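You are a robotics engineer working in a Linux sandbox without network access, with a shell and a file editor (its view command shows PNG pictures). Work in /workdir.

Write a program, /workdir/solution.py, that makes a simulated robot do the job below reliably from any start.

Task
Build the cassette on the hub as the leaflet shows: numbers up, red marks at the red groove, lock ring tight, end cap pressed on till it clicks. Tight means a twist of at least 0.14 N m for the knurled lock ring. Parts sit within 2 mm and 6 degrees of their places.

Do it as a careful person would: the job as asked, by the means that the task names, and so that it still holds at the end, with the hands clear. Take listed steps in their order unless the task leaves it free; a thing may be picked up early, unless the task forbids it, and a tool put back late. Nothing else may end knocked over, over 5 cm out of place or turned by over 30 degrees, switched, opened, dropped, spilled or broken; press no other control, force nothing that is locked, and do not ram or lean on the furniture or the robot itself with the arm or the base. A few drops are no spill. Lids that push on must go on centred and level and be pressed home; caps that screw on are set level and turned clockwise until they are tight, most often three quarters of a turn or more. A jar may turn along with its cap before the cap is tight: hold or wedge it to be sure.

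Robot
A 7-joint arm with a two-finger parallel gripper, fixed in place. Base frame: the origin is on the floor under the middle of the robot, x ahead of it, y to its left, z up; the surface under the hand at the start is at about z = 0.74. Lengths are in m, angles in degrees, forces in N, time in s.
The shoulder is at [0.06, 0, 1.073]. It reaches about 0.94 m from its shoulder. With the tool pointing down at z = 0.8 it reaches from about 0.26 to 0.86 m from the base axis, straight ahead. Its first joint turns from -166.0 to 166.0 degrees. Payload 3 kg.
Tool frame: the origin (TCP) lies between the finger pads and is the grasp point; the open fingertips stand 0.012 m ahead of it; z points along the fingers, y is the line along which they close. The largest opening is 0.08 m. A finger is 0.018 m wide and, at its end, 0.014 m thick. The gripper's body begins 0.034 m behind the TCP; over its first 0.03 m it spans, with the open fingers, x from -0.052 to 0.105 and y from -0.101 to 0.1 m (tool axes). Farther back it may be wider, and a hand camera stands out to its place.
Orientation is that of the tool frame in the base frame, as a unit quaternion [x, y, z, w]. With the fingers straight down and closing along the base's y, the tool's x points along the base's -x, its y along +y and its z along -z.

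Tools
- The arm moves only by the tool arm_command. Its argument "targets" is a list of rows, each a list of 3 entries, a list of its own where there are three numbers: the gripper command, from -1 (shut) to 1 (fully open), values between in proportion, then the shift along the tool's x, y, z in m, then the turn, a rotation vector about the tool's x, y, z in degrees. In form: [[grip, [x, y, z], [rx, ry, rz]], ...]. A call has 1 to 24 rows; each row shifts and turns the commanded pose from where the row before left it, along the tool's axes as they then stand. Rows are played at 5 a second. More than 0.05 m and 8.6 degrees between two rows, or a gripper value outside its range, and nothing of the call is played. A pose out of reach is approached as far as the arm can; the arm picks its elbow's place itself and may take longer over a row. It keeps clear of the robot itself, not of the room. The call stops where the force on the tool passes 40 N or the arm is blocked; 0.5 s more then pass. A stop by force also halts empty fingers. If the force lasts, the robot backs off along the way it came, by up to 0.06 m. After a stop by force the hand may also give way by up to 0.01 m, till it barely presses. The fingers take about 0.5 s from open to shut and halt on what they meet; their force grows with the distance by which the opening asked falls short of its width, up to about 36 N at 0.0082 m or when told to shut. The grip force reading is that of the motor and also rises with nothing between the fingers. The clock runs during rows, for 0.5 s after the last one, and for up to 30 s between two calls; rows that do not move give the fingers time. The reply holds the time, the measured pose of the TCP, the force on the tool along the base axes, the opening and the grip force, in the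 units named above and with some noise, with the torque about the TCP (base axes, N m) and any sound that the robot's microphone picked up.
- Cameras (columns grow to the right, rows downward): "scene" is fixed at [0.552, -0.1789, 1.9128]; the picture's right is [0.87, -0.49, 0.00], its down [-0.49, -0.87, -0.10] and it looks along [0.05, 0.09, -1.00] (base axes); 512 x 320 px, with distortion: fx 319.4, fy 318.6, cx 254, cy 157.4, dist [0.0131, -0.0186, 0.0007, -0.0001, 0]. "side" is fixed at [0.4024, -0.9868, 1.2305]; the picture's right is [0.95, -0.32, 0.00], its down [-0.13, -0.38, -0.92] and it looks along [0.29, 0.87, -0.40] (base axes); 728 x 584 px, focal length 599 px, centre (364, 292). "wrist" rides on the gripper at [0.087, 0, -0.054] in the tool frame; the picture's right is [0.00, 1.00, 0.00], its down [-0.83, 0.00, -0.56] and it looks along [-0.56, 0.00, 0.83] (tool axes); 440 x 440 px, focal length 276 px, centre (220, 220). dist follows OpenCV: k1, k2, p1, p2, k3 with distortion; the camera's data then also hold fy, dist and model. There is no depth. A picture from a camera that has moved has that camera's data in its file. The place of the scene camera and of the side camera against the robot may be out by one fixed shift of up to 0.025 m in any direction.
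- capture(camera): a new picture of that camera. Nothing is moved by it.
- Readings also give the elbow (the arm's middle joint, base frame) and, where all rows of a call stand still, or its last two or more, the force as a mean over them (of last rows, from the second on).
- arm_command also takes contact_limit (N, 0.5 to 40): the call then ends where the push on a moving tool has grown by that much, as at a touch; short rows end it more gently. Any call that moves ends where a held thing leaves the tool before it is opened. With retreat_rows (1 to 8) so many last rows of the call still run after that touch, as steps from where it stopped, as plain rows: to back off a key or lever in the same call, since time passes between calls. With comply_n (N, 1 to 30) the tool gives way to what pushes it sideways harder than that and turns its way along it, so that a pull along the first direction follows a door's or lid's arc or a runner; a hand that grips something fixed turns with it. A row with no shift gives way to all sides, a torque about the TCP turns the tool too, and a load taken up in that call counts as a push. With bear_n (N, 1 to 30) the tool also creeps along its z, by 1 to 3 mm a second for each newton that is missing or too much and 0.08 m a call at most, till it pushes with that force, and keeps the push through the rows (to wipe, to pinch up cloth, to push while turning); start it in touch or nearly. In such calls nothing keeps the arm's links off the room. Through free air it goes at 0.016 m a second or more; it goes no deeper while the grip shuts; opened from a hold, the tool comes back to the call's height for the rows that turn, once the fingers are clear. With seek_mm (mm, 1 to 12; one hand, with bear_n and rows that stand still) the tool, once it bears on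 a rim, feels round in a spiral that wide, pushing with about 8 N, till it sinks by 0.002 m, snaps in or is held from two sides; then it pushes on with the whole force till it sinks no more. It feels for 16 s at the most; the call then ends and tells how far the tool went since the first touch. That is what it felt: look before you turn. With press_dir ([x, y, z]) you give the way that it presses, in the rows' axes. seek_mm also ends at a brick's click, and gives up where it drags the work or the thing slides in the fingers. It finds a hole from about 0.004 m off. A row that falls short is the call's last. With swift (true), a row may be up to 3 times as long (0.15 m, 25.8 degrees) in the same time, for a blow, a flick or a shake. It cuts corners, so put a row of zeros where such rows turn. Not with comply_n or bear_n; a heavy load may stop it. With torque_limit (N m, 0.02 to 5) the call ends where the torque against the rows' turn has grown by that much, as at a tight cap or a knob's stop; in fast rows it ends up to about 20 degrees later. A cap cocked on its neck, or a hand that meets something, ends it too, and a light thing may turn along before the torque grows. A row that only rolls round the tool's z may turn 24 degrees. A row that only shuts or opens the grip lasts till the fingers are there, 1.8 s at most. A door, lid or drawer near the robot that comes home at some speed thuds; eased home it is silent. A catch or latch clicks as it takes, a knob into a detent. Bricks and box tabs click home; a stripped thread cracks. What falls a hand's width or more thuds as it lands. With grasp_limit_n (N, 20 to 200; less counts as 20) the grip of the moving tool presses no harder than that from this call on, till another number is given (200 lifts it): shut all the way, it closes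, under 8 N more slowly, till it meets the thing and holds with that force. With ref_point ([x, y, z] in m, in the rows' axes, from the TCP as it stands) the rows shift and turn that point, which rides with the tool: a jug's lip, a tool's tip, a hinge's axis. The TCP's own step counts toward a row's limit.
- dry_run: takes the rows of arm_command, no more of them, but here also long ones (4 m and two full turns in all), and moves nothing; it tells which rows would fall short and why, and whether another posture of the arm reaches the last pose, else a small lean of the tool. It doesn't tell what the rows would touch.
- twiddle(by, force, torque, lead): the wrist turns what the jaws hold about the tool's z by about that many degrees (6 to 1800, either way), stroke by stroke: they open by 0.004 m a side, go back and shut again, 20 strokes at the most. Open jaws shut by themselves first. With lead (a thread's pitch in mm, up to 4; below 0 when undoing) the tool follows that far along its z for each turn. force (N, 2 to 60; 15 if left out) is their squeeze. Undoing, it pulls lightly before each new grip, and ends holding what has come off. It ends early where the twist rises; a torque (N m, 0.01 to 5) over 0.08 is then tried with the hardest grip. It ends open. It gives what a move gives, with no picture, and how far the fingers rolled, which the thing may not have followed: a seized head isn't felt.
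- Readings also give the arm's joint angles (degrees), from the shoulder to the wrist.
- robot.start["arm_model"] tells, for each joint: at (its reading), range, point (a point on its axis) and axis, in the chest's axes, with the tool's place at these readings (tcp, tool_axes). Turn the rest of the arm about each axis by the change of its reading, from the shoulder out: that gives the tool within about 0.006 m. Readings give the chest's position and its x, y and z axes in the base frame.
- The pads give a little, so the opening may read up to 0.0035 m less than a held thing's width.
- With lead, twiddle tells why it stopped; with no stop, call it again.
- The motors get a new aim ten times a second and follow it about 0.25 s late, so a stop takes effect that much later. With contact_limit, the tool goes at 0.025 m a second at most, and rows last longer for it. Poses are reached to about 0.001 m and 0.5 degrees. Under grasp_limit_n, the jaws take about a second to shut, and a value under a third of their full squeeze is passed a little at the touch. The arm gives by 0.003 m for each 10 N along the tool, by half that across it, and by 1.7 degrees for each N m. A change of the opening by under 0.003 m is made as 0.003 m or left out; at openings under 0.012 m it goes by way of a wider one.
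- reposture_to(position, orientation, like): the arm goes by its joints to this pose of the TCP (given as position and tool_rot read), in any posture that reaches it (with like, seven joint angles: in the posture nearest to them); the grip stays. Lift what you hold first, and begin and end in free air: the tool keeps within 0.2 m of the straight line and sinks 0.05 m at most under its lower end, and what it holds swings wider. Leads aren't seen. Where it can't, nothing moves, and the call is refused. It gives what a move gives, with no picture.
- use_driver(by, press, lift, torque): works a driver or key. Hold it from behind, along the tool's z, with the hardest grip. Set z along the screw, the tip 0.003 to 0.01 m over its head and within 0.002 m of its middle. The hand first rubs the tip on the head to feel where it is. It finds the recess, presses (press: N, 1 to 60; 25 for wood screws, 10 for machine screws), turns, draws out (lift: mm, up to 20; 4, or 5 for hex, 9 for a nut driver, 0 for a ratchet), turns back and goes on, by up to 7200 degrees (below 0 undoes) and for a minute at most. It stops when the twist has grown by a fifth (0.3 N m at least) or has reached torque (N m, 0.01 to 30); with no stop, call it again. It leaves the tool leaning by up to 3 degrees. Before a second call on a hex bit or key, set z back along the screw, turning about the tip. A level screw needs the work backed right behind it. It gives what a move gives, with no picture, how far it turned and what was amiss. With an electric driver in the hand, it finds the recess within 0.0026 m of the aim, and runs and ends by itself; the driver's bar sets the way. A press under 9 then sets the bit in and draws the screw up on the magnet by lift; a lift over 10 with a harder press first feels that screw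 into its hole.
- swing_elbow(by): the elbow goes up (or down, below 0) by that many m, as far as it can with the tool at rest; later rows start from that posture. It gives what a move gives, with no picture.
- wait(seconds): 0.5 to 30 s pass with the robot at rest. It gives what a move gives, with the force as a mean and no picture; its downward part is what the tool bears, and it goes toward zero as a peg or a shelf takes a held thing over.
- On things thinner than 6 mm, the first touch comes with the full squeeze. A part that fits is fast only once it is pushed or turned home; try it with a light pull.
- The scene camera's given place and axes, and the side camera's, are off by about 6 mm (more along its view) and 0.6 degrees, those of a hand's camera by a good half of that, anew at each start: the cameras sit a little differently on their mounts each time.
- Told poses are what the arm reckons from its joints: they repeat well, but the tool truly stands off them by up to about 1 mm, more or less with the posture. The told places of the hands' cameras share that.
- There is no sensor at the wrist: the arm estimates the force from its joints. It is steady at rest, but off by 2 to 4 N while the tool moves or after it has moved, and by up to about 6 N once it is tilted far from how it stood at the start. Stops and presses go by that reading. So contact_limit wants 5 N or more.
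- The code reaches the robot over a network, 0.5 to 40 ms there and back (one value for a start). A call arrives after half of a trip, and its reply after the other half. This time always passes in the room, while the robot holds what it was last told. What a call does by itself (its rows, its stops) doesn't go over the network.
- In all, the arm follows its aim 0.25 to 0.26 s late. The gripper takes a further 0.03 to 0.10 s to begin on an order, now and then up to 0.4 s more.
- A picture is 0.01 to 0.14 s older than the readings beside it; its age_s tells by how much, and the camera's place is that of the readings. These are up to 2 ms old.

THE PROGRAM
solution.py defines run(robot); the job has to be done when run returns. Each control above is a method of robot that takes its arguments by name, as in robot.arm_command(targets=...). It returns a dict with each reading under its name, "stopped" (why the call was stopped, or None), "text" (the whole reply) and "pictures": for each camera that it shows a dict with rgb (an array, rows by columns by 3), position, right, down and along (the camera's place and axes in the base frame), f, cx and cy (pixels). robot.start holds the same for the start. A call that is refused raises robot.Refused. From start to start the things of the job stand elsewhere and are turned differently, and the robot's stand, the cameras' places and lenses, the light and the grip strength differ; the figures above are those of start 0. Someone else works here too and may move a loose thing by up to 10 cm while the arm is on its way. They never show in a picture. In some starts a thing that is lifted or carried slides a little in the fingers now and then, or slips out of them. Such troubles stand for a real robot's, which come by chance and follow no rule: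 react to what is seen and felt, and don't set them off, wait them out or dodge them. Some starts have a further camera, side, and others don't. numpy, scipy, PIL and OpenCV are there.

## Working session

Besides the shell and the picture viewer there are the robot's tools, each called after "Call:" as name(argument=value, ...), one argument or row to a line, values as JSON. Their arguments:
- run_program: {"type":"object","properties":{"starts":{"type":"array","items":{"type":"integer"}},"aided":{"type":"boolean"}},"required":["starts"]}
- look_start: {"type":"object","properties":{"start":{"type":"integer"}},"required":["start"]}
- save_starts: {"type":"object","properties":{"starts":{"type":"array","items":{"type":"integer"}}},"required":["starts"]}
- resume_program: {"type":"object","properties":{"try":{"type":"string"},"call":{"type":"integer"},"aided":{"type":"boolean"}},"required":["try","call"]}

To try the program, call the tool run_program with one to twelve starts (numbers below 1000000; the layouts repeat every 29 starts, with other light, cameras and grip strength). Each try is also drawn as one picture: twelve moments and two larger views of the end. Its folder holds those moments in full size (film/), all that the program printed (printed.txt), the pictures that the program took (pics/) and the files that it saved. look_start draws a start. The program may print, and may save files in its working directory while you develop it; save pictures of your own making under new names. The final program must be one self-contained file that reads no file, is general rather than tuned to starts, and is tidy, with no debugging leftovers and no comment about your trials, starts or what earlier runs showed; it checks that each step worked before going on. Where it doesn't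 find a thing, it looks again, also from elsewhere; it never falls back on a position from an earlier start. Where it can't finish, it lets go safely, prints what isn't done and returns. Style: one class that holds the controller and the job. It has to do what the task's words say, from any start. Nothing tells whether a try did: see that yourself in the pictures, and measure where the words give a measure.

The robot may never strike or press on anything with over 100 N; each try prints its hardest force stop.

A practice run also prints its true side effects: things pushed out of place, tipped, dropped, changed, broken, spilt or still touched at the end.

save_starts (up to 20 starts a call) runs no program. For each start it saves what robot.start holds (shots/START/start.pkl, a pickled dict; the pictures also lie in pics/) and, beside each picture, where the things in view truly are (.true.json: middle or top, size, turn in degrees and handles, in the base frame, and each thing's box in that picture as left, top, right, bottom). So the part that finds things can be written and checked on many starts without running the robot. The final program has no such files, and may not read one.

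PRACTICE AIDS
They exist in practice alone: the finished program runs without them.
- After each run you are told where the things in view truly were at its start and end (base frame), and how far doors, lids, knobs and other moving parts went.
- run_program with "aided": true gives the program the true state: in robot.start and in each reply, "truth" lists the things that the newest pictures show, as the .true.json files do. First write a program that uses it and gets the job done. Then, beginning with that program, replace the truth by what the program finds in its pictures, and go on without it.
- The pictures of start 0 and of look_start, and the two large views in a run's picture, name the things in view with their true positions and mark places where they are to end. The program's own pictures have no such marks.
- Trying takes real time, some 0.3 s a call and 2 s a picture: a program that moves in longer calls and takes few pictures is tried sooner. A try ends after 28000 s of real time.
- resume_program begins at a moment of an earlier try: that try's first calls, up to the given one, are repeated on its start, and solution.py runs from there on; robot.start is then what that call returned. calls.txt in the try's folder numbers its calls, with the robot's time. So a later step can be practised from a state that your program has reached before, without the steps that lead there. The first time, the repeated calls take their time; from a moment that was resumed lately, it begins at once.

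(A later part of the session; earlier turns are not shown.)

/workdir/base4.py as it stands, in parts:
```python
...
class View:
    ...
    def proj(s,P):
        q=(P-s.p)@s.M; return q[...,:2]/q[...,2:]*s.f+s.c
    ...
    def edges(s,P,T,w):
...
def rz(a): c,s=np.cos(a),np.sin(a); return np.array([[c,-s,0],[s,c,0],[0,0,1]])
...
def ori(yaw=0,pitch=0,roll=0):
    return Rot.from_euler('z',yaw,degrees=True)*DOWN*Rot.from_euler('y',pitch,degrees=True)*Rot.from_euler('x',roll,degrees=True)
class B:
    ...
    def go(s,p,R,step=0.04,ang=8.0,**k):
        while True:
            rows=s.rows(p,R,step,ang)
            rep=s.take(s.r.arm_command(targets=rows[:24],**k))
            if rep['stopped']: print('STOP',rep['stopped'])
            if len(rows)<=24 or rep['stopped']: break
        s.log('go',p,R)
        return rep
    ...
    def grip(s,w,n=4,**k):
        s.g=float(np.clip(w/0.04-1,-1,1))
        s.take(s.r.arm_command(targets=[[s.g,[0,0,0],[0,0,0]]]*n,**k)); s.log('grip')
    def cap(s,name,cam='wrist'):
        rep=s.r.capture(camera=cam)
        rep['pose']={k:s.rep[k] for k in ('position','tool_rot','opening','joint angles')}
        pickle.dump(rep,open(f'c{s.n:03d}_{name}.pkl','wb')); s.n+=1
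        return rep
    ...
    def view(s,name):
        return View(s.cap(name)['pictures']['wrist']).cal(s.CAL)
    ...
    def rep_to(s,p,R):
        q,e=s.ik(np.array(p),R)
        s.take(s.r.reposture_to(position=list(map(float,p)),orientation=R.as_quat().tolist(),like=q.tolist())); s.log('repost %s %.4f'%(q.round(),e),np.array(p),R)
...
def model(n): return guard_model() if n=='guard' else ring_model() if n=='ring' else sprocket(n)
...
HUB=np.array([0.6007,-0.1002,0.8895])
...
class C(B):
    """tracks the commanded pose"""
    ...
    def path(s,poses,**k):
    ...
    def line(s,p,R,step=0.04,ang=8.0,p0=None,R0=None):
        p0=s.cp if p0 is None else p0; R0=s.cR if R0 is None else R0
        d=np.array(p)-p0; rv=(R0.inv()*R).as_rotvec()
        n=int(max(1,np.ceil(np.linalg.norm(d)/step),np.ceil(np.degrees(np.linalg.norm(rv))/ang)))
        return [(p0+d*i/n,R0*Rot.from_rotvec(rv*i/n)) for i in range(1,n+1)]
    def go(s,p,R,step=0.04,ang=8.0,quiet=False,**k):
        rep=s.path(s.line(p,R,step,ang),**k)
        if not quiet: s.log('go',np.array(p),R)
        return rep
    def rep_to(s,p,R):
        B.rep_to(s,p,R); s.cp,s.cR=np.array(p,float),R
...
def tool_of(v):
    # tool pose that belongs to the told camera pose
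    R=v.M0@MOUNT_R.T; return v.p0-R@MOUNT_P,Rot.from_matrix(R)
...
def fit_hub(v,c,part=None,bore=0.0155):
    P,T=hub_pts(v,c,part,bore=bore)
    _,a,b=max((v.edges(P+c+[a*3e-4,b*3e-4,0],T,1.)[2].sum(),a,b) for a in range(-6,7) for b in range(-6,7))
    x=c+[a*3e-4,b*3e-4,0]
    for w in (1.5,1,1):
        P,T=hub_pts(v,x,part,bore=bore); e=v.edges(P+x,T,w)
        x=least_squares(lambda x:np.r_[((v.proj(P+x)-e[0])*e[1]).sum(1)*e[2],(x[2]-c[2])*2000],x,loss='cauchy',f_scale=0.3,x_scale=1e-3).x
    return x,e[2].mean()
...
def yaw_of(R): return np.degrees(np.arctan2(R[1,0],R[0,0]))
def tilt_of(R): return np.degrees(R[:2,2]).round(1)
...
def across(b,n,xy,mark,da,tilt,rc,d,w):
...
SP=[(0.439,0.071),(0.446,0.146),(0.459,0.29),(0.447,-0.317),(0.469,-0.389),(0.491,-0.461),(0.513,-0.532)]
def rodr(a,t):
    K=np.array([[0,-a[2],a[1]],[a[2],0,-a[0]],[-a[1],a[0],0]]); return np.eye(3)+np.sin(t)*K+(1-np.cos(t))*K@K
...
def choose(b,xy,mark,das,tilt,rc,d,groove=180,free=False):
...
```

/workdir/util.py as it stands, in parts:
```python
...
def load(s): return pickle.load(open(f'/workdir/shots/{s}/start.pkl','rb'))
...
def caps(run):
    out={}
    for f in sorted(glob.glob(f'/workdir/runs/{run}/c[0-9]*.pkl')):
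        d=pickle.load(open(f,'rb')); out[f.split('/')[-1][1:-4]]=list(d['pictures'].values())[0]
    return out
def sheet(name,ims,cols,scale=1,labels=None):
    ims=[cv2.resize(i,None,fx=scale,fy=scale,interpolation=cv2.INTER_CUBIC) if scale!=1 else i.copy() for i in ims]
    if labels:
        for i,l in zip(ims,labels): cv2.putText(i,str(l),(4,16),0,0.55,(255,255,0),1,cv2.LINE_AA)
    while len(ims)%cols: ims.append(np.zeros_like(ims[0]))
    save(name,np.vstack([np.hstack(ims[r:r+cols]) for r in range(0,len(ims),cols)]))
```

View /workdir/tmp/sv.png

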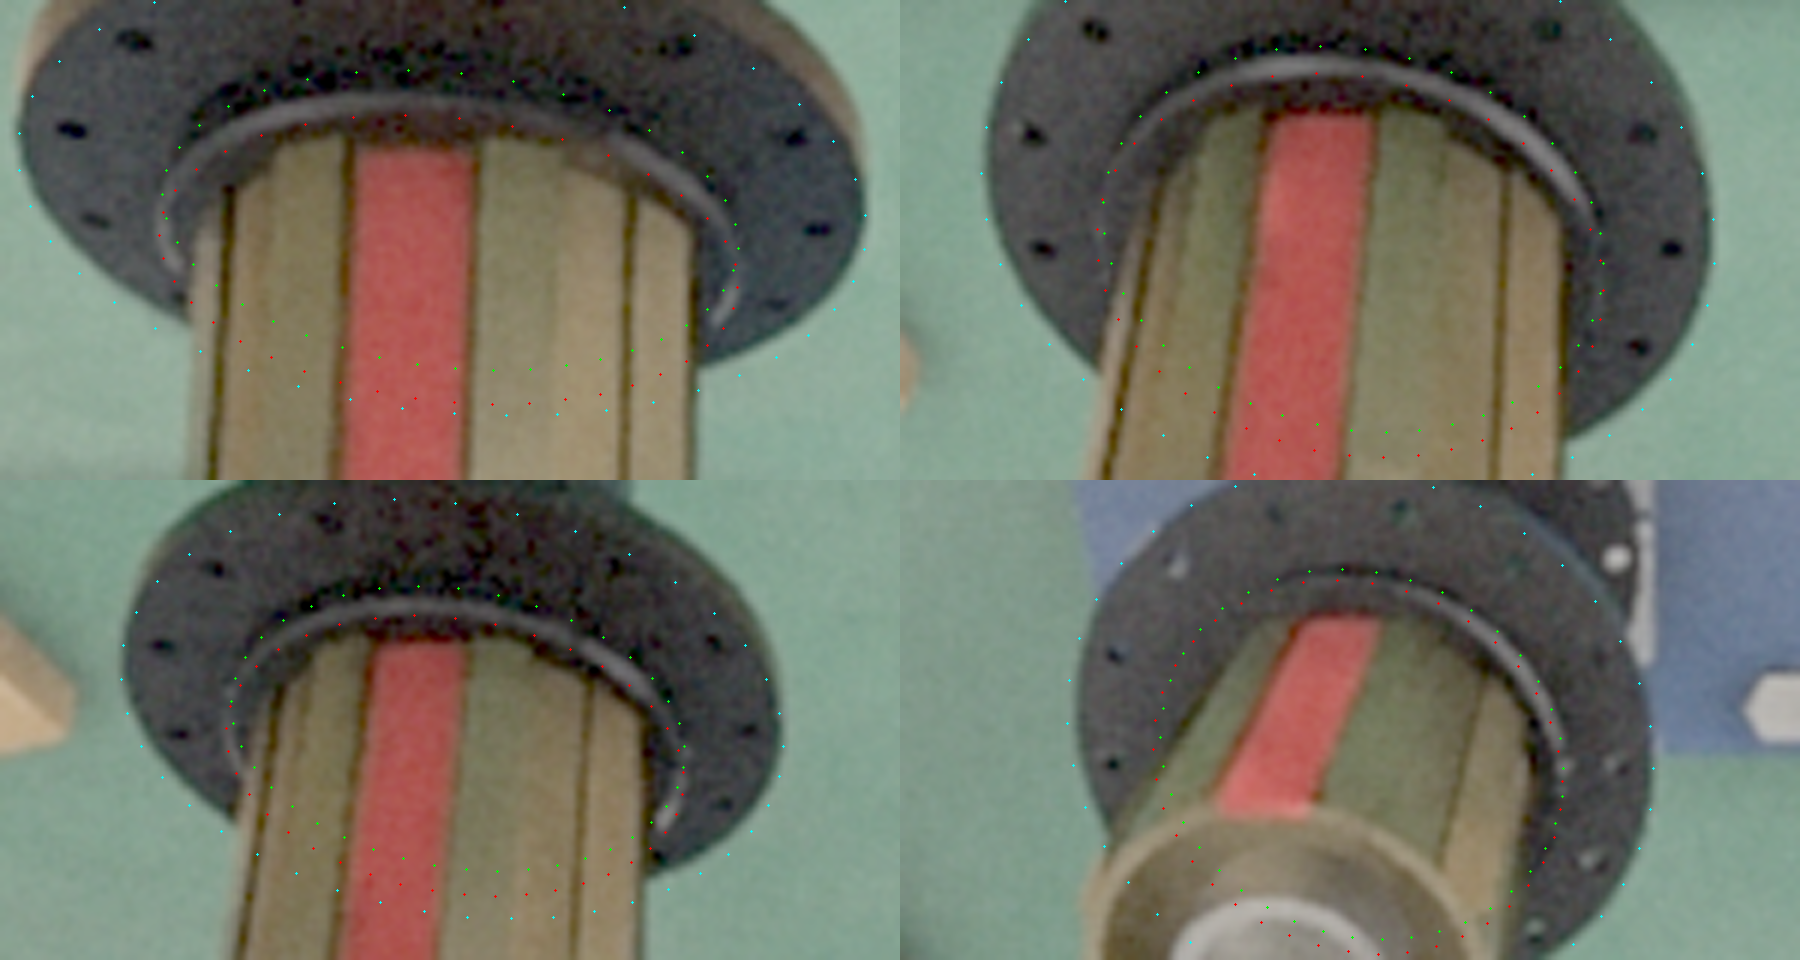

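```bash
cd /workdir && cat >> base4.py <<'E'
def fit6q(v,model,R,p,tw=5):
    P,T=model
    def pts(x): M=R@Rot.from_rotvec(x[3:]).as_matrix(); return P@M.T+p+x[:3],T@M.T
    x=np.zeros(6)
    for w in (5,4,3,2,1.5):
        e=v.edges(*pts(x),w)
        x=least_squares(lambda x:np.r_[((v.proj(pts(x)[0])-e[0])*e[1]).sum(1)*e[2],x[:3]*100,x[3:]*tw],x,loss='cauchy',f_scale=0.4,x_scale=[1e-3]*3+[0.02]*3).x if tw<50 else \
          np.r_[least_squares(lambda x:np.r_[((v.proj(pts(np.r_[x,0,0,0])[0])-e[0])*e[1]).sum(1)*e[2],x*100],x[:3],loss='cauchy',f_scale=0.4,x_scale=1e-3).x,0,0,0]
    return R@Rot.from_rotvec(x[3:]).as_matrix(),p+x[:3]
def measure(b,m,Rp,pp,tag,bore=0.0155,tw=5):
    v=b.view(tag); tp,tR=tool_of(v)
    R,p=fit6q(v,m,tR.as_matrix()@Rp,tp+tR.apply(pp),tw)
    c,q=fit_hub(v,HUB,p,bore)
    print(' ',tag,((p-c)*1e3).round(2),'y%.1f'%(yaw_of(R)%360),tilt_of(R),'q%.2f'%q,'F',b.rep['ft_force'],'e',((tp-b.cp)*1e3).round(1))
    return R,p,c,tR.inv().as_matrix()@R,tR.inv().apply(p-tp)
def tool_for(c,yaw,Rp,pp,ud,s,th,z):
    u=rz(np.radians(ud))[:,0]; M=rodr(np.cross([0,0,1],u),np.radians(th))@rz(np.radians(yaw))
    R=Rot.from_matrix(M@Rp.T); return c+u*s*1e-3+[0,0,z*1e-3]-R.apply(pp),R
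def through(b,poses,step=0.001,ang=1.5,**k):
    out=[];p,R=b.cp,b.cR
    for q,Q in poses: out+=b.line(q,Q,step,ang,p,R); p,R=q,Q
    return b.path(out,**k)
def finish(b,m,yaw,w,tag,side=False):
    b.grip(w,3); b.go(b.cp+[0,0,0.03],b.cR,step=0.01); b.view('after'+tag)
    if side: b.cap('after'+tag,'side')
    print('  ',[(t['name'][:12],t['centre'],t['yaw'],t['tilt']) for t in b.rep.get('truth',[]) if t['centre'][2]>0.8][-1:])
def over(b,m,Rp,pp,yaw,tag,bore,tw=5):
    p,R=tool_for(HUB,yaw,Rp,pp,0,0,0,0); b.rep_to(np.r_[p[:2],0.96],R)
    v=b.view('above'+tag); tp,tR=tool_of(v); M,q=fit6q(v,m,tR.as_matrix()@Rp,tp+tR.apply(pp),tw); Rp,pp=tR.inv().as_matrix()@M,tR.inv().apply(q-tp)
    b.go(*tool_for(HUB,yaw,Rp,pp,0,0,0,22),step=0.02); b.go(*tool_for(HUB,yaw,Rp,pp,0,0,0,6),step=0.005)
    M,q,c,Rp,pp=measure(b,m,Rp,pp,'low'+tag,bore,tw); c[2]=HUB[2]
    return c,Rp,pp
def hook(b,m,Rp,pp,yaw,ud,w,tag):
    c,Rp,pp=over(b,m,Rp,pp,yaw,tag,0.0155); T=lambda *a:tool_for(c,yaw,Rp,pp,ud,*a)
    through(b,[T(1.2,5,5),T(1.2,5,2.2)]); measure(b,m,Rp,pp,'tilt'+tag)
    through(b,[T(-0.7,5,2.0)]); measure(b,m,Rp,pp,'push'+tag)
    through(b,[T(-0.6,0,-0.7),T(-0.2,0,-2.2)]); measure(b,m,Rp,pp,'in'+tag)
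    finish(b,m,yaw,w,tag)
def drop(b,m,Rp,pp,yaw,w,tag):
    c,Rp,pp=over(b,m,Rp,pp,yaw,tag,0.017,100); T=lambda *a:tool_for(c,yaw,Rp,pp,0,*a)
    through(b,[T(0,0,3),T(0,0,-2.2)],step=0.002); measure(b,m,Rp,pp,'in'+tag,0.017,100)
    finish(b,m,yaw,w,tag)
def lower(b,m,Rp,pp,yaw,w,tag):
    c,Rp,pp=over(b,m,Rp,pp,yaw,tag,0.019); T=lambda *a:tool_for(c,yaw,Rp,pp,0,*a)
    through(b,[T(0,0,-33)],step=0.005); M,q,c,Rp,pp=measure(b,m,Rp,pp,'deep'+tag,0.019); c[2]=HUB[2]
    through(b,[T(0,0,-39)]); measure(b,m,Rp,pp,'in'+tag,0.019)
    finish(b,m,yaw,w,tag)
def spacer(b,i):
    m,Rp,pp=across(b,'ring',SP[i],0,0,30,0.0035,0.006,0.052); drop(b,m,Rp,pp,0,0.05,'sp%d'%i)
def spoked(b,n,xy,mark,r=0.0295):
    da=choose(b,xy,mark,range(0,360,60),30,r,0.0035)
    m,Rp,pp=across(b,n,xy,mark,da,30,r,0.0035,0.013); hook(b,m,Rp,pp,180,180+da,0.013,str(n))
E
cat base4.py > solution.py; cat >> solution.py <<'E'
def run(robot):
    b=C(robot); six=range(0,360,60)
    da=choose(b,(0.693,0.269),-95,six,30,0.040,0.0035,free=True)
    m,Rp,pp=across(b,'guard',(0.693,0.269),-95,da,30,0.040,0.0035,0.019)
    lower(b,m,Rp,pp,-da,0.019,'guard')
    m,Rp,pp=across(b,'ring',(0.586,0.198),0,60,30,0.0035,0.006,0.052); drop(b,m,Rp,pp,-30,0.05,'shim')
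    spoked(b,32,(0.681,-0.313),162); spacer(b,0)
    spoked(b,29,(0.688,0.104),225); spacer(b,1)
    spoked(b,26,(0.741,-0.457),217); spacer(b,2)
    spoked(b,23,(0.542,0.102),150,0.0288); spacer(b,3)
E
```

```text
(no output)
```

Call:
run_program(
  starts=[0],
  aided=true,
)

```text
start 0: the program ran to its end; ended at 244 s after 238 calls; force stops 0; side effects: none; picture: runs/014_start0/film.png
truly, at the start (base frame, m): spoke guard middle [0.693, 0.269, 0.765], turned -95.0 degrees; gold shim middle [0.586, 0.198, 0.765], turned -95.0 degrees; thirty-two tooth sprocket middle [0.681, -0.313, 0.765], turned -108.0 degrees; black spacer middle [0.439, 0.071, 0.765], turned -95.0 degrees; twenty-nine tooth sprocket middle [0.688, 0.104, 0.765], turned -45.0 degrees; black spacer middle [0.446, 0.146, 0.765], turned -95.0 degrees; twenty-six tooth sprocket middle [0.741, -0.457, 0.765], turned -53.0 degrees; black spacer middle [0.447, -0.317, 0.765], turned -73.0 degrees; twenty-three tooth sprocket middle [0.542, 0.102, 0.765], turned -120.0 degrees; black spacer middle [0.469, -0.389, 0.765], turned -73.0 degrees; twenty tooth sprocket middle [0.624, -0.519, 0.765], turned -13.0 degrees; black spacer middle [0.491, -0.461, 0.765], turned -73.0 degrees; eighteen tooth sprocket middle [0.552, 0.312, 0.765], turned -65.0 degrees; black spacer middle [0.513, -0.532, 0.765], turned -73.0 degrees; sixteen tooth sprocket middle [0.538, -0.309, 0.765], turned -128.0 degrees; black spacer middle [0.459, 0.29, 0.765], turned -95.0 degrees
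truly, at the end (base frame, m): spoke guard middle [0.6, -0.1, 0.85], turned -60.0 degrees; gold shim middle [0.6, -0.1, 0.853], turned -125.0 degrees; thirty-two tooth sprocket middle [0.6, -0.1, 0.855], turned -90.0 degrees; black spacer middle [0.6, -0.101, 0.857], turned -90.0 degrees; twenty-nine tooth sprocket middle [0.6, -0.1, 0.859], turned -90.0 degrees; black spacer middle [0.6, -0.101, 0.861], turned -75.0 degrees; twenty-six tooth sprocket middle [0.606, -0.101, 0.888], turned -89.0 degrees; black spacer middle [0.609, -0.102, 0.894], turned -72.0 degrees; twenty-three tooth sprocket middle [0.608, -0.101, 0.892], turned -83.0 degrees; black spacer middle [0.469, -0.389, 0.765], turned -73.0 degrees; twenty tooth sprocket middle [0.624, -0.519, 0.765], turned -13.0 degrees; black spacer middle [0.491, -0.461, 0.765], turned -73.0 degrees; eighteen tooth sprocket middle [0.552, 0.312, 0.765], turned -65.0 degrees; black spacer middle [0.513, -0.532, 0.765], turned -73.0 degrees; sixteen tooth sprocket middle [0.538, -0.309, 0.765], turned -128.0 degrees; black spacer middle [0.607, -0.101, 0.89], turned -83.0 degrees
e [-0.3  0.1  0.1]
   [('black spacer', [0.6, -0.101, 0.857], -90.0, 0)]
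choose (np.float64(0.005819197493997718), 180)
fit [0.6881 0.1029 0.7652] 224.8 0.85
  op 0.0059
  op 0.0059
  low29 [ 0.77 -0.29  6.24] y180.1 [0.1 0. ] q0.81 F [0.1, -1.0, 1.4] e [ 0.6 -0.6  0.7]
  tilt29 [ 1.64 -0.78  2.5 ] y180.1 [4.8 0.1] q0.84 F [-2.0, -0.6, 0.9] e [ 0.5 -0.6  0.4]
  push29 [-0.09 -0.29  1.76] y180.0 [ 4.9 -0.1] q0.87 F [0.2, 2.3, 1.1] e [ 0.4 -0.3  0.4]
  in29 [-0.15 -0.29 -1.78] y179.9 [ 0.1 -0.1] q0.89 F [-0.5, 0.5, 1.1] e [ 0.2 -0.3  0.7]
   [('twenty-nine ', [0.6, -0.1, 0.859], -90.0, 0)]
fit [0.4473 0.1466 0.7667] 0.0 0.83
  op 0.0414
  op 0.0414
  lowsp1 [ 0.91 -0.28  5.73] y0.2 [-0. -0.] q0.80 F [0.1, -1.1, 2.1] e [ 0.4 -0.3  0.5]
  insp1 [ 1.24 -0.5   1.04] y0.1 [-0.1  0.2] q0.81 F [-1.5, -0.5, 8.9] e [0.9 0.  4. ]
   [('black spacer', [0.597, -0.099, 0.885], -93.0, 36)]
choose (np.float64(0.06252427250703306), 240)
fit [ 0.7411 -0.4578  0.7655] 217.1 0.87
  op 0.0059
  op 0.0059
  low26 [ 0.73 -0.67  6.4 ] y180.0 [ 0.2 -0.1] q0.62 F [-1.1, -2.5, 0.8] e [ 0.5 -1.1  0.5]
  tilt26 [1.71 1.32 5.04] y179.7 [2.4 4.6] q0.78 F [-3.0, 0.0, 7.5] e [1.1 0.1 2.8]
  push26 [1.68 1.38 5.04] y179.8 [2.2 4.9] q0.77 F [-0.3, 2.6, 5.3] e [2.2 1.7 2.8]
  in26 [1.45 1.38 4.38] y180.0 [0.2 4.9] q0.61 F [-0.9, 1.2, 9.4] e [1.5 1.1 4.8]
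   [('twenty-six t', [0.601, -0.099, 0.893], -90.0, 8)]
fit [0.4603 0.2906 0.766 ] -0.5 0.89
  op 0.0412
  op 0.0412
  lowsp2 [0.61 0.66 8.19] y0.3 [-0.  -0.1] q0.62 F [-1.6, 0.9, 8.0] e [0.7 0.1 2.6]
  insp2 [1.57 0.12 5.12] y0.2 [0.  0.2] q0.67 F [-6.5, 2.6, 22.5] e [1.3 0.8 8.9]
   [('black spacer', [0.601, -0.1, 0.895], -89.0, 7)]
choose (np.float64(0.010095918796164945), 180)
fit [0.5434 0.1019 0.7662] 149.7 0.87
  op 0.0059
  op 0.0059
  low23 [ 0.87 -0.05  7.81] y179.9 [1.6 1. ] q0.64 F [-1.4, -0.4, 5.1] e [ 0.6 -0.7  1.5]
  tilt23 [2.86 0.03 8.46] y180.2 [13.5 -0.8] q0.64 F [0.0, 0.4, 6.8] e [ 0.8 -0.1  2.1]
  push23 [ 2.04 -0.    8.5 ] y180.1 [13.9 -0.9] q0.69 F [2.7, -0.3, 6.8] e [1.5 0.5 2.4]
  in23 [ 2.1  -0.09  8.04] y179.9 [13.3 -0.3] q0.69 F [1.7, 0.2, 10.0] e [1.4 0.2 4.5]
   [('black spacer', [0.602, -0.101, 0.895], -87.0, 5)]
fit [ 0.4475 -0.3168  0.7678] 1080.0 0.92
  op 0.0414
  op 0.0414
  lowsp3 [ 2.03 -0.36  8.63] y359.9 [-0.2  0.1] q0.77 F [-0.7, 0.3, 8.8] e [ 1.4 -0.5  3.7]
  insp3 [ 4.61 -0.42  4.54] y0.0 [-0.4 -0.2] q0.72 F [-1.1, 0.2, 22.7] e [ 3.4 -0.8 10.2]
   [('black spacer', [0.607, -0.101, 0.89], -83.0, 27)]
```

```bash
cd /workdir && head -48 runs/014_start0/printed.txt | grep -v "^  op\|^fit\|^choose" | cut -c1-170
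```

```text
  lowguard [0.37 0.14 5.47] y299.8 [-0.   0.1] q0.89 F [-1.0, 0.0, 2.7] e [ 0.  -0.   0.1]
  deepguard [  0.75  -0.15 -33.74] y299.8 [-0.   0.1] q0.88 F [-0.9, 0.2, 1.6] e [ 0.8 -0.3 -0.1]
  inguard [  0.5   -0.19 -39.47] y299.8 [0.  0.1] q0.85 F [0.3, -0.6, 1.7] e [ 0.5 -0.4 -0.3]
   [('spoke guard', [0.6, -0.1, 0.85], -60.0, 0)]
  lowshim [ 0.16 -0.04  6.93] y330.1 [-0.   0.2] q0.80 F [-0.8, -1.1, 3.3] e [ 0.2 -0.3  0.7]
  inshim [ 0.3  -0.3  -2.48] y330.1 [-0.   0.2] q0.86 F [-1.4, -2.6, 1.8] e [-0.  -0.2  0.2]
   [('gold shim', [0.6, -0.1, 0.853], -125.0, 0)]
  low32 [ 0.57 -0.56  5.65] y180.0 [-0.   0.1] q0.66 F [-1.9, -1.2, 1.9] e [ 0.5 -1.  -0.4]
  tilt32 [1.35 0.39 2.85] y179.9 [2.3 4.1] q0.82 F [-0.3, -1.8, 1.1] e [ 0.7 -0.8  0.8]
  push32 [ 0.1  -0.21  2.33] y179.8 [2.4 4. ] q0.83 F [-1.1, 1.0, 0.5] e [0.3 0.2 0.6]
  in32 [ 0.03 -0.2  -2.39] y179.7 [ 0.2 -0.1] q0.72 F [-3.0, 1.0, -0.1] e [ 0.2 -0.1  0.2]
   [('thirty-two t', [0.6, -0.1, 0.855], -90.0, 0)]
  lowsp0 [-0.08  0.11  6.67] y0.1 [0. 0.] q0.73 F [0.0, -0.6, 3.0] e [0.6 0.  0.1]
  insp0 [ 0.06 -0.14 -2.71] y0.1 [ 0.2 -0. ] q0.86 F [-3.1, 0.7, 3.0] e [-0.3  0.1  0.1]
   [('black spacer', [0.6, -0.101, 0.857], -90.0, 0)]
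  low29 [ 0.77 -0.29  6.24] y180.1 [0.1 0. ] q0.81 F [0.1, -1.0, 1.4] e [ 0.6 -0.6  0.7]
  tilt29 [ 1.64 -0.78  2.5 ] y180.1 [4.8 0.1] q0.84 F [-2.0, -0.6, 0.9] e [ 0.5 -0.6  0.4]
  push29 [-0.09 -0.29  1.76] y180.0 [ 4.9 -0.1] q0.87 F [0.2, 2.3, 1.1] e [ 0.4 -0.3  0.4]
  in29 [-0.15 -0.29 -1.78] y179.9 [ 0.1 -0.1] q0.89 F [-0.5, 0.5, 1.1] e [ 0.2 -0.3  0.7]
   [('twenty-nine ', [0.6, -0.1, 0.859], -90.0, 0)]
  lowsp1 [ 0.91 -0.28  5.73] y0.2 [-0. -0.] q0.80 F [0.1, -1.1, 2.1] e [ 0.4 -0.3  0.5]
  insp1 [ 1.24 -0.5   1.04] y0.1 [-0.1  0.2] q0.81 F [-1.5, -0.5, 8.9] e [0.9 0.  4. ]
   [('black spacer', [0.597, -0.099, 0.885], -93.0, 36)]
```

```bash
cd /workdir && ls runs/014_start0/*after29* && grep -n capture runs/014_start0/calls.txt | sed -n '38,41p'; cat >> base4.py <<'E'
def hook(b,m,Rp,pp,yaw,ud,w,tag,ring=False,end=-2.2):
    bore,tw=(0.017,100) if ring else (0.0155,5)
    c,Rp,pp=over(b,m,Rp,pp,yaw,tag,bore,tw); T=lambda *a:tool_for(c,yaw,Rp,pp,ud,*a)
    for i in range(3):
        through(b,[T(1.2,5,5),T(1.2,5,2.2)]); 
        if not ring: measure(b,m,Rp,pp,'tilt'+tag,bore,tw)
        through(b,[T(-0.7,5,2.0)])
        if not ring: measure(b,m,Rp,pp,'push'+tag,bore,tw)
        through(b,[T(-0.6,0,-0.7),T(-0.2,0,end)]); M,q,c2,Rp2,pp2=measure(b,m,Rp,pp,'in'+tag,bore,tw)
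        if q[2]-c2[2]<end*1e-3+0.0015 and b.p[2]-b.cp[2]<0.0015: break
        through(b,[T(0,0,6)]); M,q,c,Rp,pp=measure(b,m,Rp2,pp2,'low'+tag,bore,tw); c[2]=HUB[2]
    else: raise SystemExit
    finish(b,m,yaw,w,tag)
def spacer(b,i):
    m,Rp,pp=across(b,'ring',SP[i],0,0,30,0.003,0.0055,0.052); hook(b,m,Rp,pp,0,90,0.05,'sp%d'%i,True)
def small(b,n,xy,mark,das,rc,d,w,end=-2.2,tilt=30):
    da=choose(b,xy,mark,das,tilt,rc,d)
    m,Rp,pp=across(b,n,xy,mark,da,tilt,rc,d,w); hook(b,m,Rp,pp,180,180+da+90,w,str(n),end=end)
E
cat base4.py > solution.py; cat >> solution.py <<'E'
def run(robot):
    b=C(robot); b.model=MODEL
    spacer(b,1)
    spoked(b,26,(0.741,-0.457),217); spacer(b,2)
    spoked(b,23,(0.542,0.102),150,0.0288); spacer(b,3)
    small(b,20,(0.624,-0.519),257,range(0,360,30),0.0347,0.011,0.08); spacer(b,4)
    small(b,18,(0.552,0.312),205,range(15,360,30),0.005,0.009,0.08); spacer(b,5)
    small(b,16,(0.538,-0.309),142,range(0,360,20),0.004,0.007,0.078); spacer(b,6)
E
python - <<'E'
from util import *
open('solution.py','a').write('MODEL=%r\n'%load(0)['arm_model'])
E
```

```text
runs/014_start0/c039_after29.pkl
115:115 117.2 s capture
117:117 119.2 s capture
120:120 122.2 s capture
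125:125 127.4 s capture
```

Call:
resume_program(
  try="014_start0",
  call=120,
  aided=true,
)

```text
start 0: the program ran to its end; ended at 323 s after 185 calls; force stops 0; side effects: gear spacer is still touched; gear is still touched; picture: runs/015_start0/film.png
truly, at the start (base frame, m): spoke guard middle [0.693, 0.269, 0.765], turned -95.0 degrees; gold shim middle [0.586, 0.198, 0.765], turned -95.0 degrees; thirty-two tooth sprocket middle [0.681, -0.313, 0.765], turned -108.0 degrees; black spacer middle [0.439, 0.071, 0.765], turned -95.0 degrees; twenty-nine tooth sprocket middle [0.688, 0.104, 0.765], turned -45.0 degrees; black spacer middle [0.446, 0.146, 0.765], turned -95.0 degrees; twenty-six tooth sprocket middle [0.741, -0.457, 0.765], turned -53.0 degrees; black spacer middle [0.447, -0.317, 0.765], turned -73.0 degrees; twenty-three tooth sprocket middle [0.542, 0.102, 0.765], turned -120.0 degrees; black spacer middle [0.469, -0.389, 0.765], turned -73.0 degrees; twenty tooth sprocket middle [0.624, -0.519, 0.765], turned -13.0 degrees; black spacer middle [0.491, -0.461, 0.765], turned -73.0 degrees; eighteen tooth sprocket middle [0.552, 0.312, 0.765], turned -65.0 degrees; black spacer middle [0.513, -0.532, 0.765], turned -73.0 degrees; sixteen tooth sprocket middle [0.538, -0.309, 0.765], turned -128.0 degrees; black spacer middle [0.459, 0.29, 0.765], turned -95.0 degrees
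truly, at the end (base frame, m): spoke guard middle [0.6, -0.1, 0.85], turned -60.0 degrees; gold shim middle [0.6, -0.1, 0.853], turned -125.0 degrees; thirty-two tooth sprocket middle [0.6, -0.1, 0.855], turned -90.0 degrees; black spacer middle [0.6, -0.101, 0.857], turned -90.0 degrees; twenty-nine tooth sprocket middle [0.6, -0.1, 0.859], turned -90.0 degrees; black spacer middle [0.6, -0.101, 0.861], turned -93.0 degrees; twenty-six tooth sprocket middle [0.6, -0.1, 0.863], turned -90.0 degrees; black spacer middle [0.6, -0.101, 0.87], turned -73.0 degrees; twenty-three tooth sprocket middle [0.6, -0.1, 0.868], turned -90.0 degrees; black spacer middle [0.602, -0.101, 0.896], turned -73.0 degrees; twenty tooth sprocket middle [0.593, -0.099, 0.891], turned -64.0 degrees; black spacer middle [0.491, -0.461, 0.765], turned -73.0 degrees; eighteen tooth sprocket middle [0.552, 0.312, 0.765], turned -65.0 degrees; black spacer middle [0.513, -0.532, 0.765], turned -73.0 degrees; sixteen tooth sprocket middle [0.538, -0.309, 0.765], turned -128.0 degrees; black spacer middle [0.6, -0.101, 0.865], turned -92.0 degrees
0.5] q0.70 F [-3.8, 1.3, 1.8] e [ 0.2 -0.1  0.8]
   [('twenty-six t', [0.6, -0.1, 0.863], -90.0, 0)]
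fit [0.4595 0.291  0.7673] 1080.0 0.91
  op 0.0409
  op 0.0409
  lowsp2 [0.28 0.02 6.4 ] y359.9 [-0.2 -0.2] q0.77 F [-1.9, 0.8, 1.8] e [0.2 0.1 0.4]
  insp2 [ 0.2  -0.08 -2.7 ] y0.1 [ 0. -0.] q0.87 F [-0.7, -0.4, 1.0] e [ 0.3  0.  -0.1]
   [('black spacer', [0.6, -0.101, 0.865], -92.0, 0)]
choose (np.float64(0.010095918796164945), 180)
fit [0.5426 0.1021 0.7654] 149.8 0.87
  op 0.0059
  op 0.0059
  low23 [0.77 0.25 6.71] y180.1 [0.4 0.1] q0.81 F [0.0, 0.1, 0.6] e [0.6 0.  0.5]
  tilt23 [ 1.55 -0.29  1.2 ] y180.0 [ 5.4 -0. ] q0.91 F [-0.5, -0.2, 1.3] e [ 0.4 -0.2  0.2]
  push23 [ 0.21 -0.4   1.1 ] y179.9 [5.4 0.1] q0.86 F [0.1, 0.0, 1.6] e [ 0.9 -0.3  0.5]
  in23 [-0.17 -0.14 -1.53] y179.7 [ 0.6 -0.1] q0.90 F [0.7, -0.4, 0.5] e [-0.  -0.2  0.6]
   [('black spacer', [0.6, -0.101, 0.865], -92.0, 0)]
fit [ 0.4475 -0.3169  0.7669] -1080.0 0.92
  op 0.0412
  op 0.0412
  lowsp3 [-0.05 -0.42  6.19] y0.0 [ 0.2 -0. ] q0.79 F [-1.5, -1.0, 1.7] e [ 0.1 -0.5  0.3]
  insp3 [-0.09 -0.18 -2.58] y0.0 [0.2 0.2] q0.88 F [-0.9, -0.1, 2.1] e [-0.1 -0.2 -0. ]
   [('black spacer', [0.6, -0.101, 0.865], -92.0, 0)]
choose (np.float64(0.045360698652237304), 150)
fit [ 0.6239 -0.5194  0.7655] 257.0 0.99
  op 0.0725
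  op 0.0725
  low20 [0.31 0.21 6.04] y180.0 [-0.6  0.5] q0.81 F [0.4, 1.0, 1.5] e [ 0.4 -0.   0.3]
  tilt20 [1.37 0.84 2.01] y180.3 [1.9 3.5] q0.90 F [-0.1, 0.4, 0.2] e [ 0.9 -0.3  0.6]
  push20 [ 0.29 -0.13  1.76] y180.1 [1.9 3.6] q0.94 F [0.2, 3.2, 1.4] e [0.6 0.6 0.7]
STOP stopped in row 6: the held thing left the tool; the commanded pose is now the measured one
  in20 [-0.7  -0.86 -2.12] y179.2 [-1.3 -4.8] q0.72 F [0.6, 0.7, 1.9] e [0.4 0.5 0.2]
   [('black spacer', [0.6, -0.101, 0.865], -92.0, 0)]
fit [ 0.4698 -0.389   0.7671] -0.0 0.9
  op 0.0414
  op 0.0414
  lowsp4 [ 0.27 -0.27  8.99] y360.0 [-0.1 -0.1] q0.59 F [-2.1, 0.0, 6.0] e [ 0.7 -0.3  2.3]
  insp4 [1.84 0.39 6.57] y0.3 [-0.1  0.1] q0.51 F [-5.5, 1.5, 22.2] e [1.8 0.2 9.2]
  lowsp4 [0.95 0.22 7.79] y0.2 [-0.1  0. ] q0.52 F [-0.9, -0.4, 3.9] e [ 1.2 -0.2  2. ]
  insp4 [ 1.78 -0.28  6.63] y360.0 [-0.3  0. ] q0.53 F [-4.7, 2.4, 21.7] e [ 1.8 -0.1  8.7]
  lowsp4 [ 0.85 -0.44  8.07] y359.9 [-0.1  0.1] q0.53 F [0.9, 0.9, 3.9] e [ 1.  -0.2  1.7]
  insp4 [2.3  0.16 5.92] y0.2 [-0.5 -0. ] q0.54 F [-3.5, 2.4, 23.6] e [ 1.2 -0.   9.1]
  lowsp4 [1.85 0.05 7.33] y0.2 [-0.4 -0.1] q0.56 F [1.9, 1.3, 7.7] e [ 1.1 -0.3  2. ]
```

```bash
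cd /workdir && head -50 runs/015_start0/printed.txt | cut -c1-130
```

```text
fit [0.4473 0.146  0.7666] 0.0 0.86
  op 0.0409
  op 0.0409
  lowsp1 [0.09 0.18 6.97] y0.2 [-0.2  0. ] q0.78 F [-1.0, -1.1, 1.6] e [ 0.5 -0.1  0.4]
  insp1 [ 0.15 -0.19 -2.7 ] y0.1 [ 0.1 -0.1] q0.86 F [-2.7, 1.5, 2.9] e [ 0.1 -0.1  0.3]
   [('black spacer', [0.6, -0.101, 0.861], -93.0, 0)]
choose (np.float64(0.06252427250703306), 240)
fit [ 0.7411 -0.458   0.7653] 217.0 0.88
  op 0.0059
  op 0.0059
  low26 [ 0.49 -0.19  6.43] y179.9 [ 0.2 -0.1] q0.64 F [-0.4, -2.6, 1.4] e [ 0.4 -0.6  0.3]
  tilt26 [1.68 0.65 2.92] y179.9 [2.5 4.1] q0.87 F [-1.1, -2.3, 1.1] e [ 0.9 -0.6  0.9]
  push26 [ 0.89 -0.01  2.29] y179.8 [2.7 4. ] q0.82 F [-0.8, 0.9, 1.4] e [0.9 0.3 0.8]
  in26 [ 0.07 -0.29 -1.97] y179.9 [ 0.4 -0.5] q0.70 F [-3.8, 1.3, 1.8] e [ 0.2 -0.1  0.8]
   [('twenty-six t', [0.6, -0.1, 0.863], -90.0, 0)]
fit [0.4595 0.291  0.7673] 1080.0 0.91
  op 0.0409
  op 0.0409
  lowsp2 [0.28 0.02 6.4 ] y359.9 [-0.2 -0.2] q0.77 F [-1.9, 0.8, 1.8] e [0.2 0.1 0.4]
  insp2 [ 0.2  -0.08 -2.7 ] y0.1 [ 0. -0.] q0.87 F [-0.7, -0.4, 1.0] e [ 0.3  0.  -0.1]
   [('black spacer', [0.6, -0.101, 0.865], -92.0, 0)]
choose (np.float64(0.010095918796164945), 180)
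fit [0.5426 0.1021 0.7654] 149.8 0.87
  op 0.0059
  op 0.0059
  low23 [0.77 0.25 6.71] y180.1 [0.4 0.1] q0.81 F [0.0, 0.1, 0.6] e [0.6 0.  0.5]
  tilt23 [ 1.55 -0.29  1.2 ] y180.0 [ 5.4 -0. ] q0.91 F [-0.5, -0.2, 1.3] e [ 0.4 -0.2  0.2]
  push23 [ 0.21 -0.4   1.1 ] y179.9 [5.4 0.1] q0.86 F [0.1, 0.0, 1.6] e [ 0.9 -0.3  0.5]
  in23 [-0.17 -0.14 -1.53] y179.7 [ 0.6 -0.1] q0.90 F [0.7, -0.4, 0.5] e [-0.  -0.2  0.6]
   [('black spacer', [0.6, -0.101, 0.865], -92.0, 0)]
fit [ 0.4475 -0.3169  0.7669] -1080.0 0.92
  op 0.0412
  op 0.0412
  lowsp3 [-0.05 -0.42  6.19] y0.0 [ 0.2 -0. ] q0.79 F [-1.5, -1.0, 1.7] e [ 0.1 -0.5  0.3]
  insp3 [-0.09 -0.18 -2.58] y0.0 [0.2 0.2] q0.88 F [-0.9, -0.1, 2.1] e [-0.1 -0.2 -0. ]
   [('black spacer', [0.6, -0.101, 0.865], -92.0, 0)]
choose (np.float64(0.045360698652237304), 150)
fit [ 0.6239 -0.5194  0.7655] 257.0 0.99
  op 0.0725
  op 0.0725
  low20 [0.31 0.21 6.04] y180.0 [-0.6  0.5] q0.81 F [0.4, 1.0, 1.5] e [ 0.4 -0.   0.3]
  tilt20 [1.37 0.84 2.01] y180.3 [1.9 3.5] q0.90 F [-0.1, 0.4, 0.2] e [ 0.9 -0.3  0.6]
  push20 [ 0.29 -0.13  1.76] y180.1 [1.9 3.6] q0.94 F [0.2, 3.2, 1.4] e [0.6 0.6 0.7]
STOP stopped in row 6: the held thing left the tool; the commanded pose is now the measured one
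  in20 [-0.7  -0.86 -2.12] y179.2 [-1.3 -4.8] q0.72 F [0.6, 0.7, 1.9] e [0.4 0.5 0.2]
   [('black spacer', [0.6, -0.101, 0.865], -92.0, 0)]
fit [ 0.4698 -0.389   0.7671] -0.0 0.9
  op 0.0414
  op 0.0414
  lowsp4 [ 0.27 -0.27  8.99] y360.0 [-0.1 -0.1] q0.59 F [-2.1, 0.0, 6.0] e [ 0.7 -0.3  2.3]
```

```bash
cd /workdir && cat > sv.py <<'E'
from util import *
c=caps('015_start0')
ks=[k for k in c if k.endswith('20')]
print(ks)
sheet('sv',[c[k]['rgb'] for k in ks],3,1.25,ks)
for k in ks:
    d=pickle.load(open(f'runs/015_start0/c{k}.pkl','rb')); print(k,d['pose']['opening'],[(t['centre'],t['yaw'],t['tilt']) for t in d['truth'] if t['name'].startswith('twenty tooth')])
E
python sv.py
```

```text
['039_hover20', '040_down20', '041_closed20', '042_above20', '043_low20', '044_tilt20', '045_push20', '046_in20', '047_after20']
039_hover20 0.0799 [([0.624, -0.519, 0.765], -13.0, 0)]
040_down20 0.0799 [([0.624, -0.519, 0.765], -13.0, 0)]
041_closed20 0.0725 [([0.624, -0.519, 0.765], -13.0, 0)]
042_above20 0.0725 [([0.6, -0.1, 0.955], -89.0, 0)]
043_low20 0.0725 [([0.601, -0.1, 0.895], -90.0, 1)]
044_tilt20 0.0725 [([0.601, -0.099, 0.891], -90.0, 5)]
045_push20 0.0724 [([0.6, -0.1, 0.891], -90.0, 4)]
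046_in20 0.0 [([0.593, -0.099, 0.888], -69.0, 26)]
047_after20 0.0799 [([0.593, -0.099, 0.888], -69.0, 26)]
```

View /workdir/tmp/sv.png

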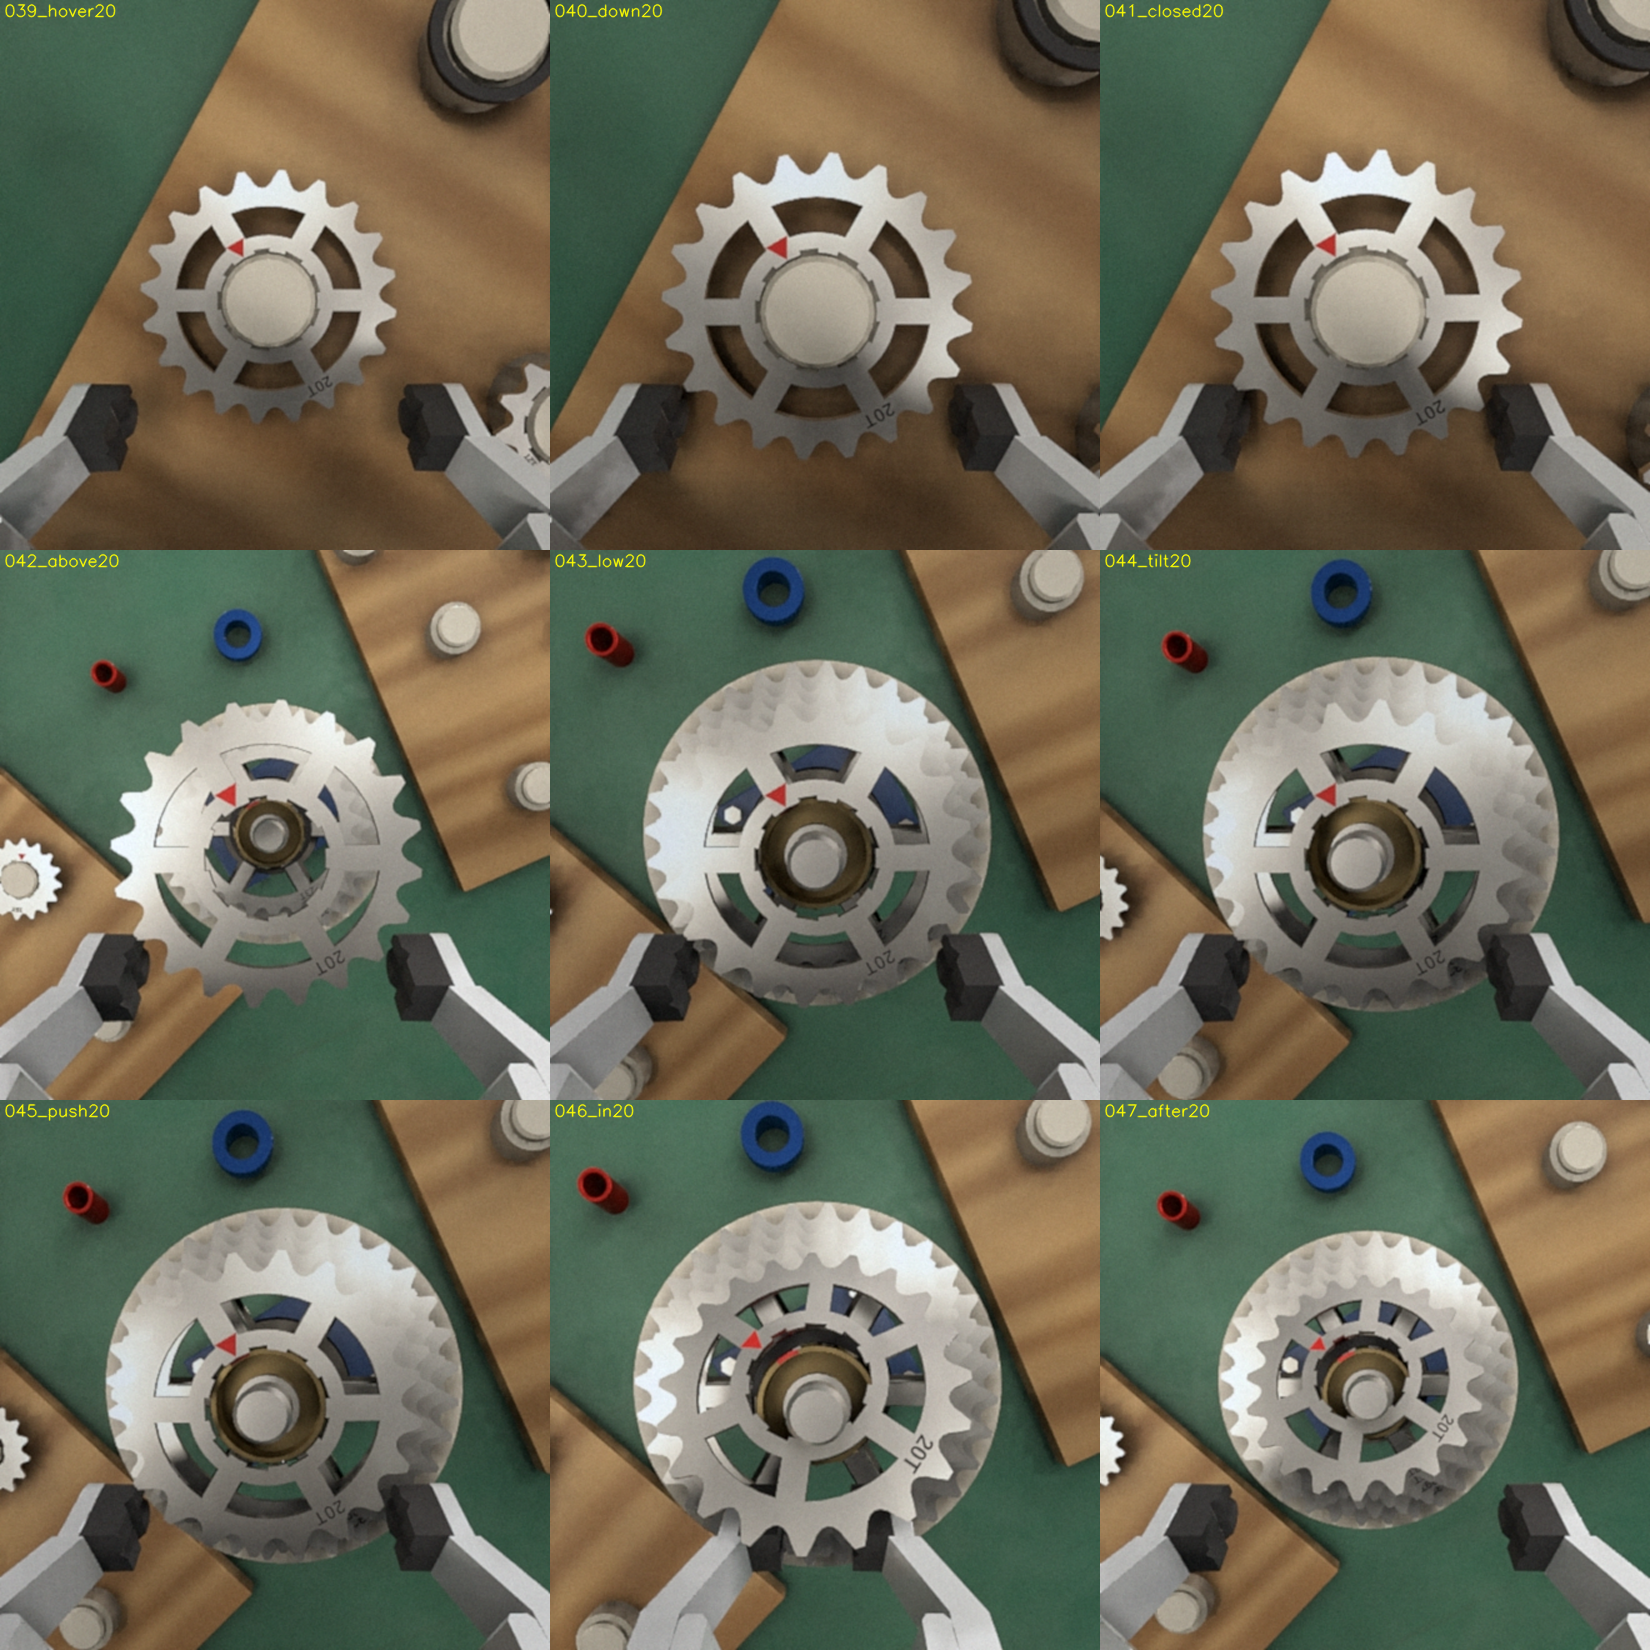

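```bash
cd /workdir && grep capture runs/015_start0/calls.txt | sed -n '1,2p;40,44p;80,84p'; wc -l runs/015_start0/calls.txt; python - <<'E'
from util import *
open('base4.py','a').write('MODEL=%r\n'%load(0)['arm_model'])
E
cat base4.py > solution.py; cat >> solution.py <<'E'
def run(robot):
    b=C(robot); b.model=MODEL; b.g=-1
    b.grip(0.069,3); print(b.rep['opening'],b.rep['finger_force'])
    m=model(20); da=150; R=ori(da,30); pt=rz(np.radians(da))@[0.0357,0,-0.011]-R.apply([-0.009,0,0.012]); Rp=R.inv().as_matrix(); pp=R.inv().apply(-pt)
    c,Rp,pp=over(b,m,Rp,pp,180,'20',0.0155); ud=180+da; u=rz(np.radians(ud))
    for ex,ey in ((0,0),(0,0.6),(0,-0.6),(0.6,0),(-0.6,0),(0,1.0),(0,-1.0)):
        print('err',ex,ey)
        T=lambda *a:tool_for(c+u@[ex*1e-3,ey*1e-3,0],180,Rp,pp,ud,*a)
        through(b,[T(1.2,5,5),T(1.2,5,2.2),T(-0.7,5,2.0)]); measure(b,m,Rp,pp,'push')
        through(b,[T(-0.6,0,-0.7),T(-0.2,0,-1.5)]); M,q,c2,Rp2,pp2=measure(b,m,Rp,pp,'in'); print('  op',b.rep['opening'])
        if b.rep['opening']<0.0705: break
        through(b,[T(0,0,6)]); M,q,c,Rp,pp=measure(b,m,Rp2,pp2,'low'); c[2]=HUB[2]
        if b.rep['opening']<0.0705: break
    print([(t['centre'],t['yaw'],t['tilt']) for t in b.view('x') and b.r.capture(camera='wrist')['truth'] if t['name'].startswith('twenty tooth')])
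E
```

```text
5 7.4 s capture
8 9.6 s capture
120 122.2 s capture
125 128.1 s capture
128 130.5 s capture
130 131.9 s capture
134 137.7 s capture
249 259.3 s capture
252 262.3 s capture
254 263.7 s capture
258 270.5 s capture
261 273.1 s capture
305 runs/015_start0/calls.txt
```

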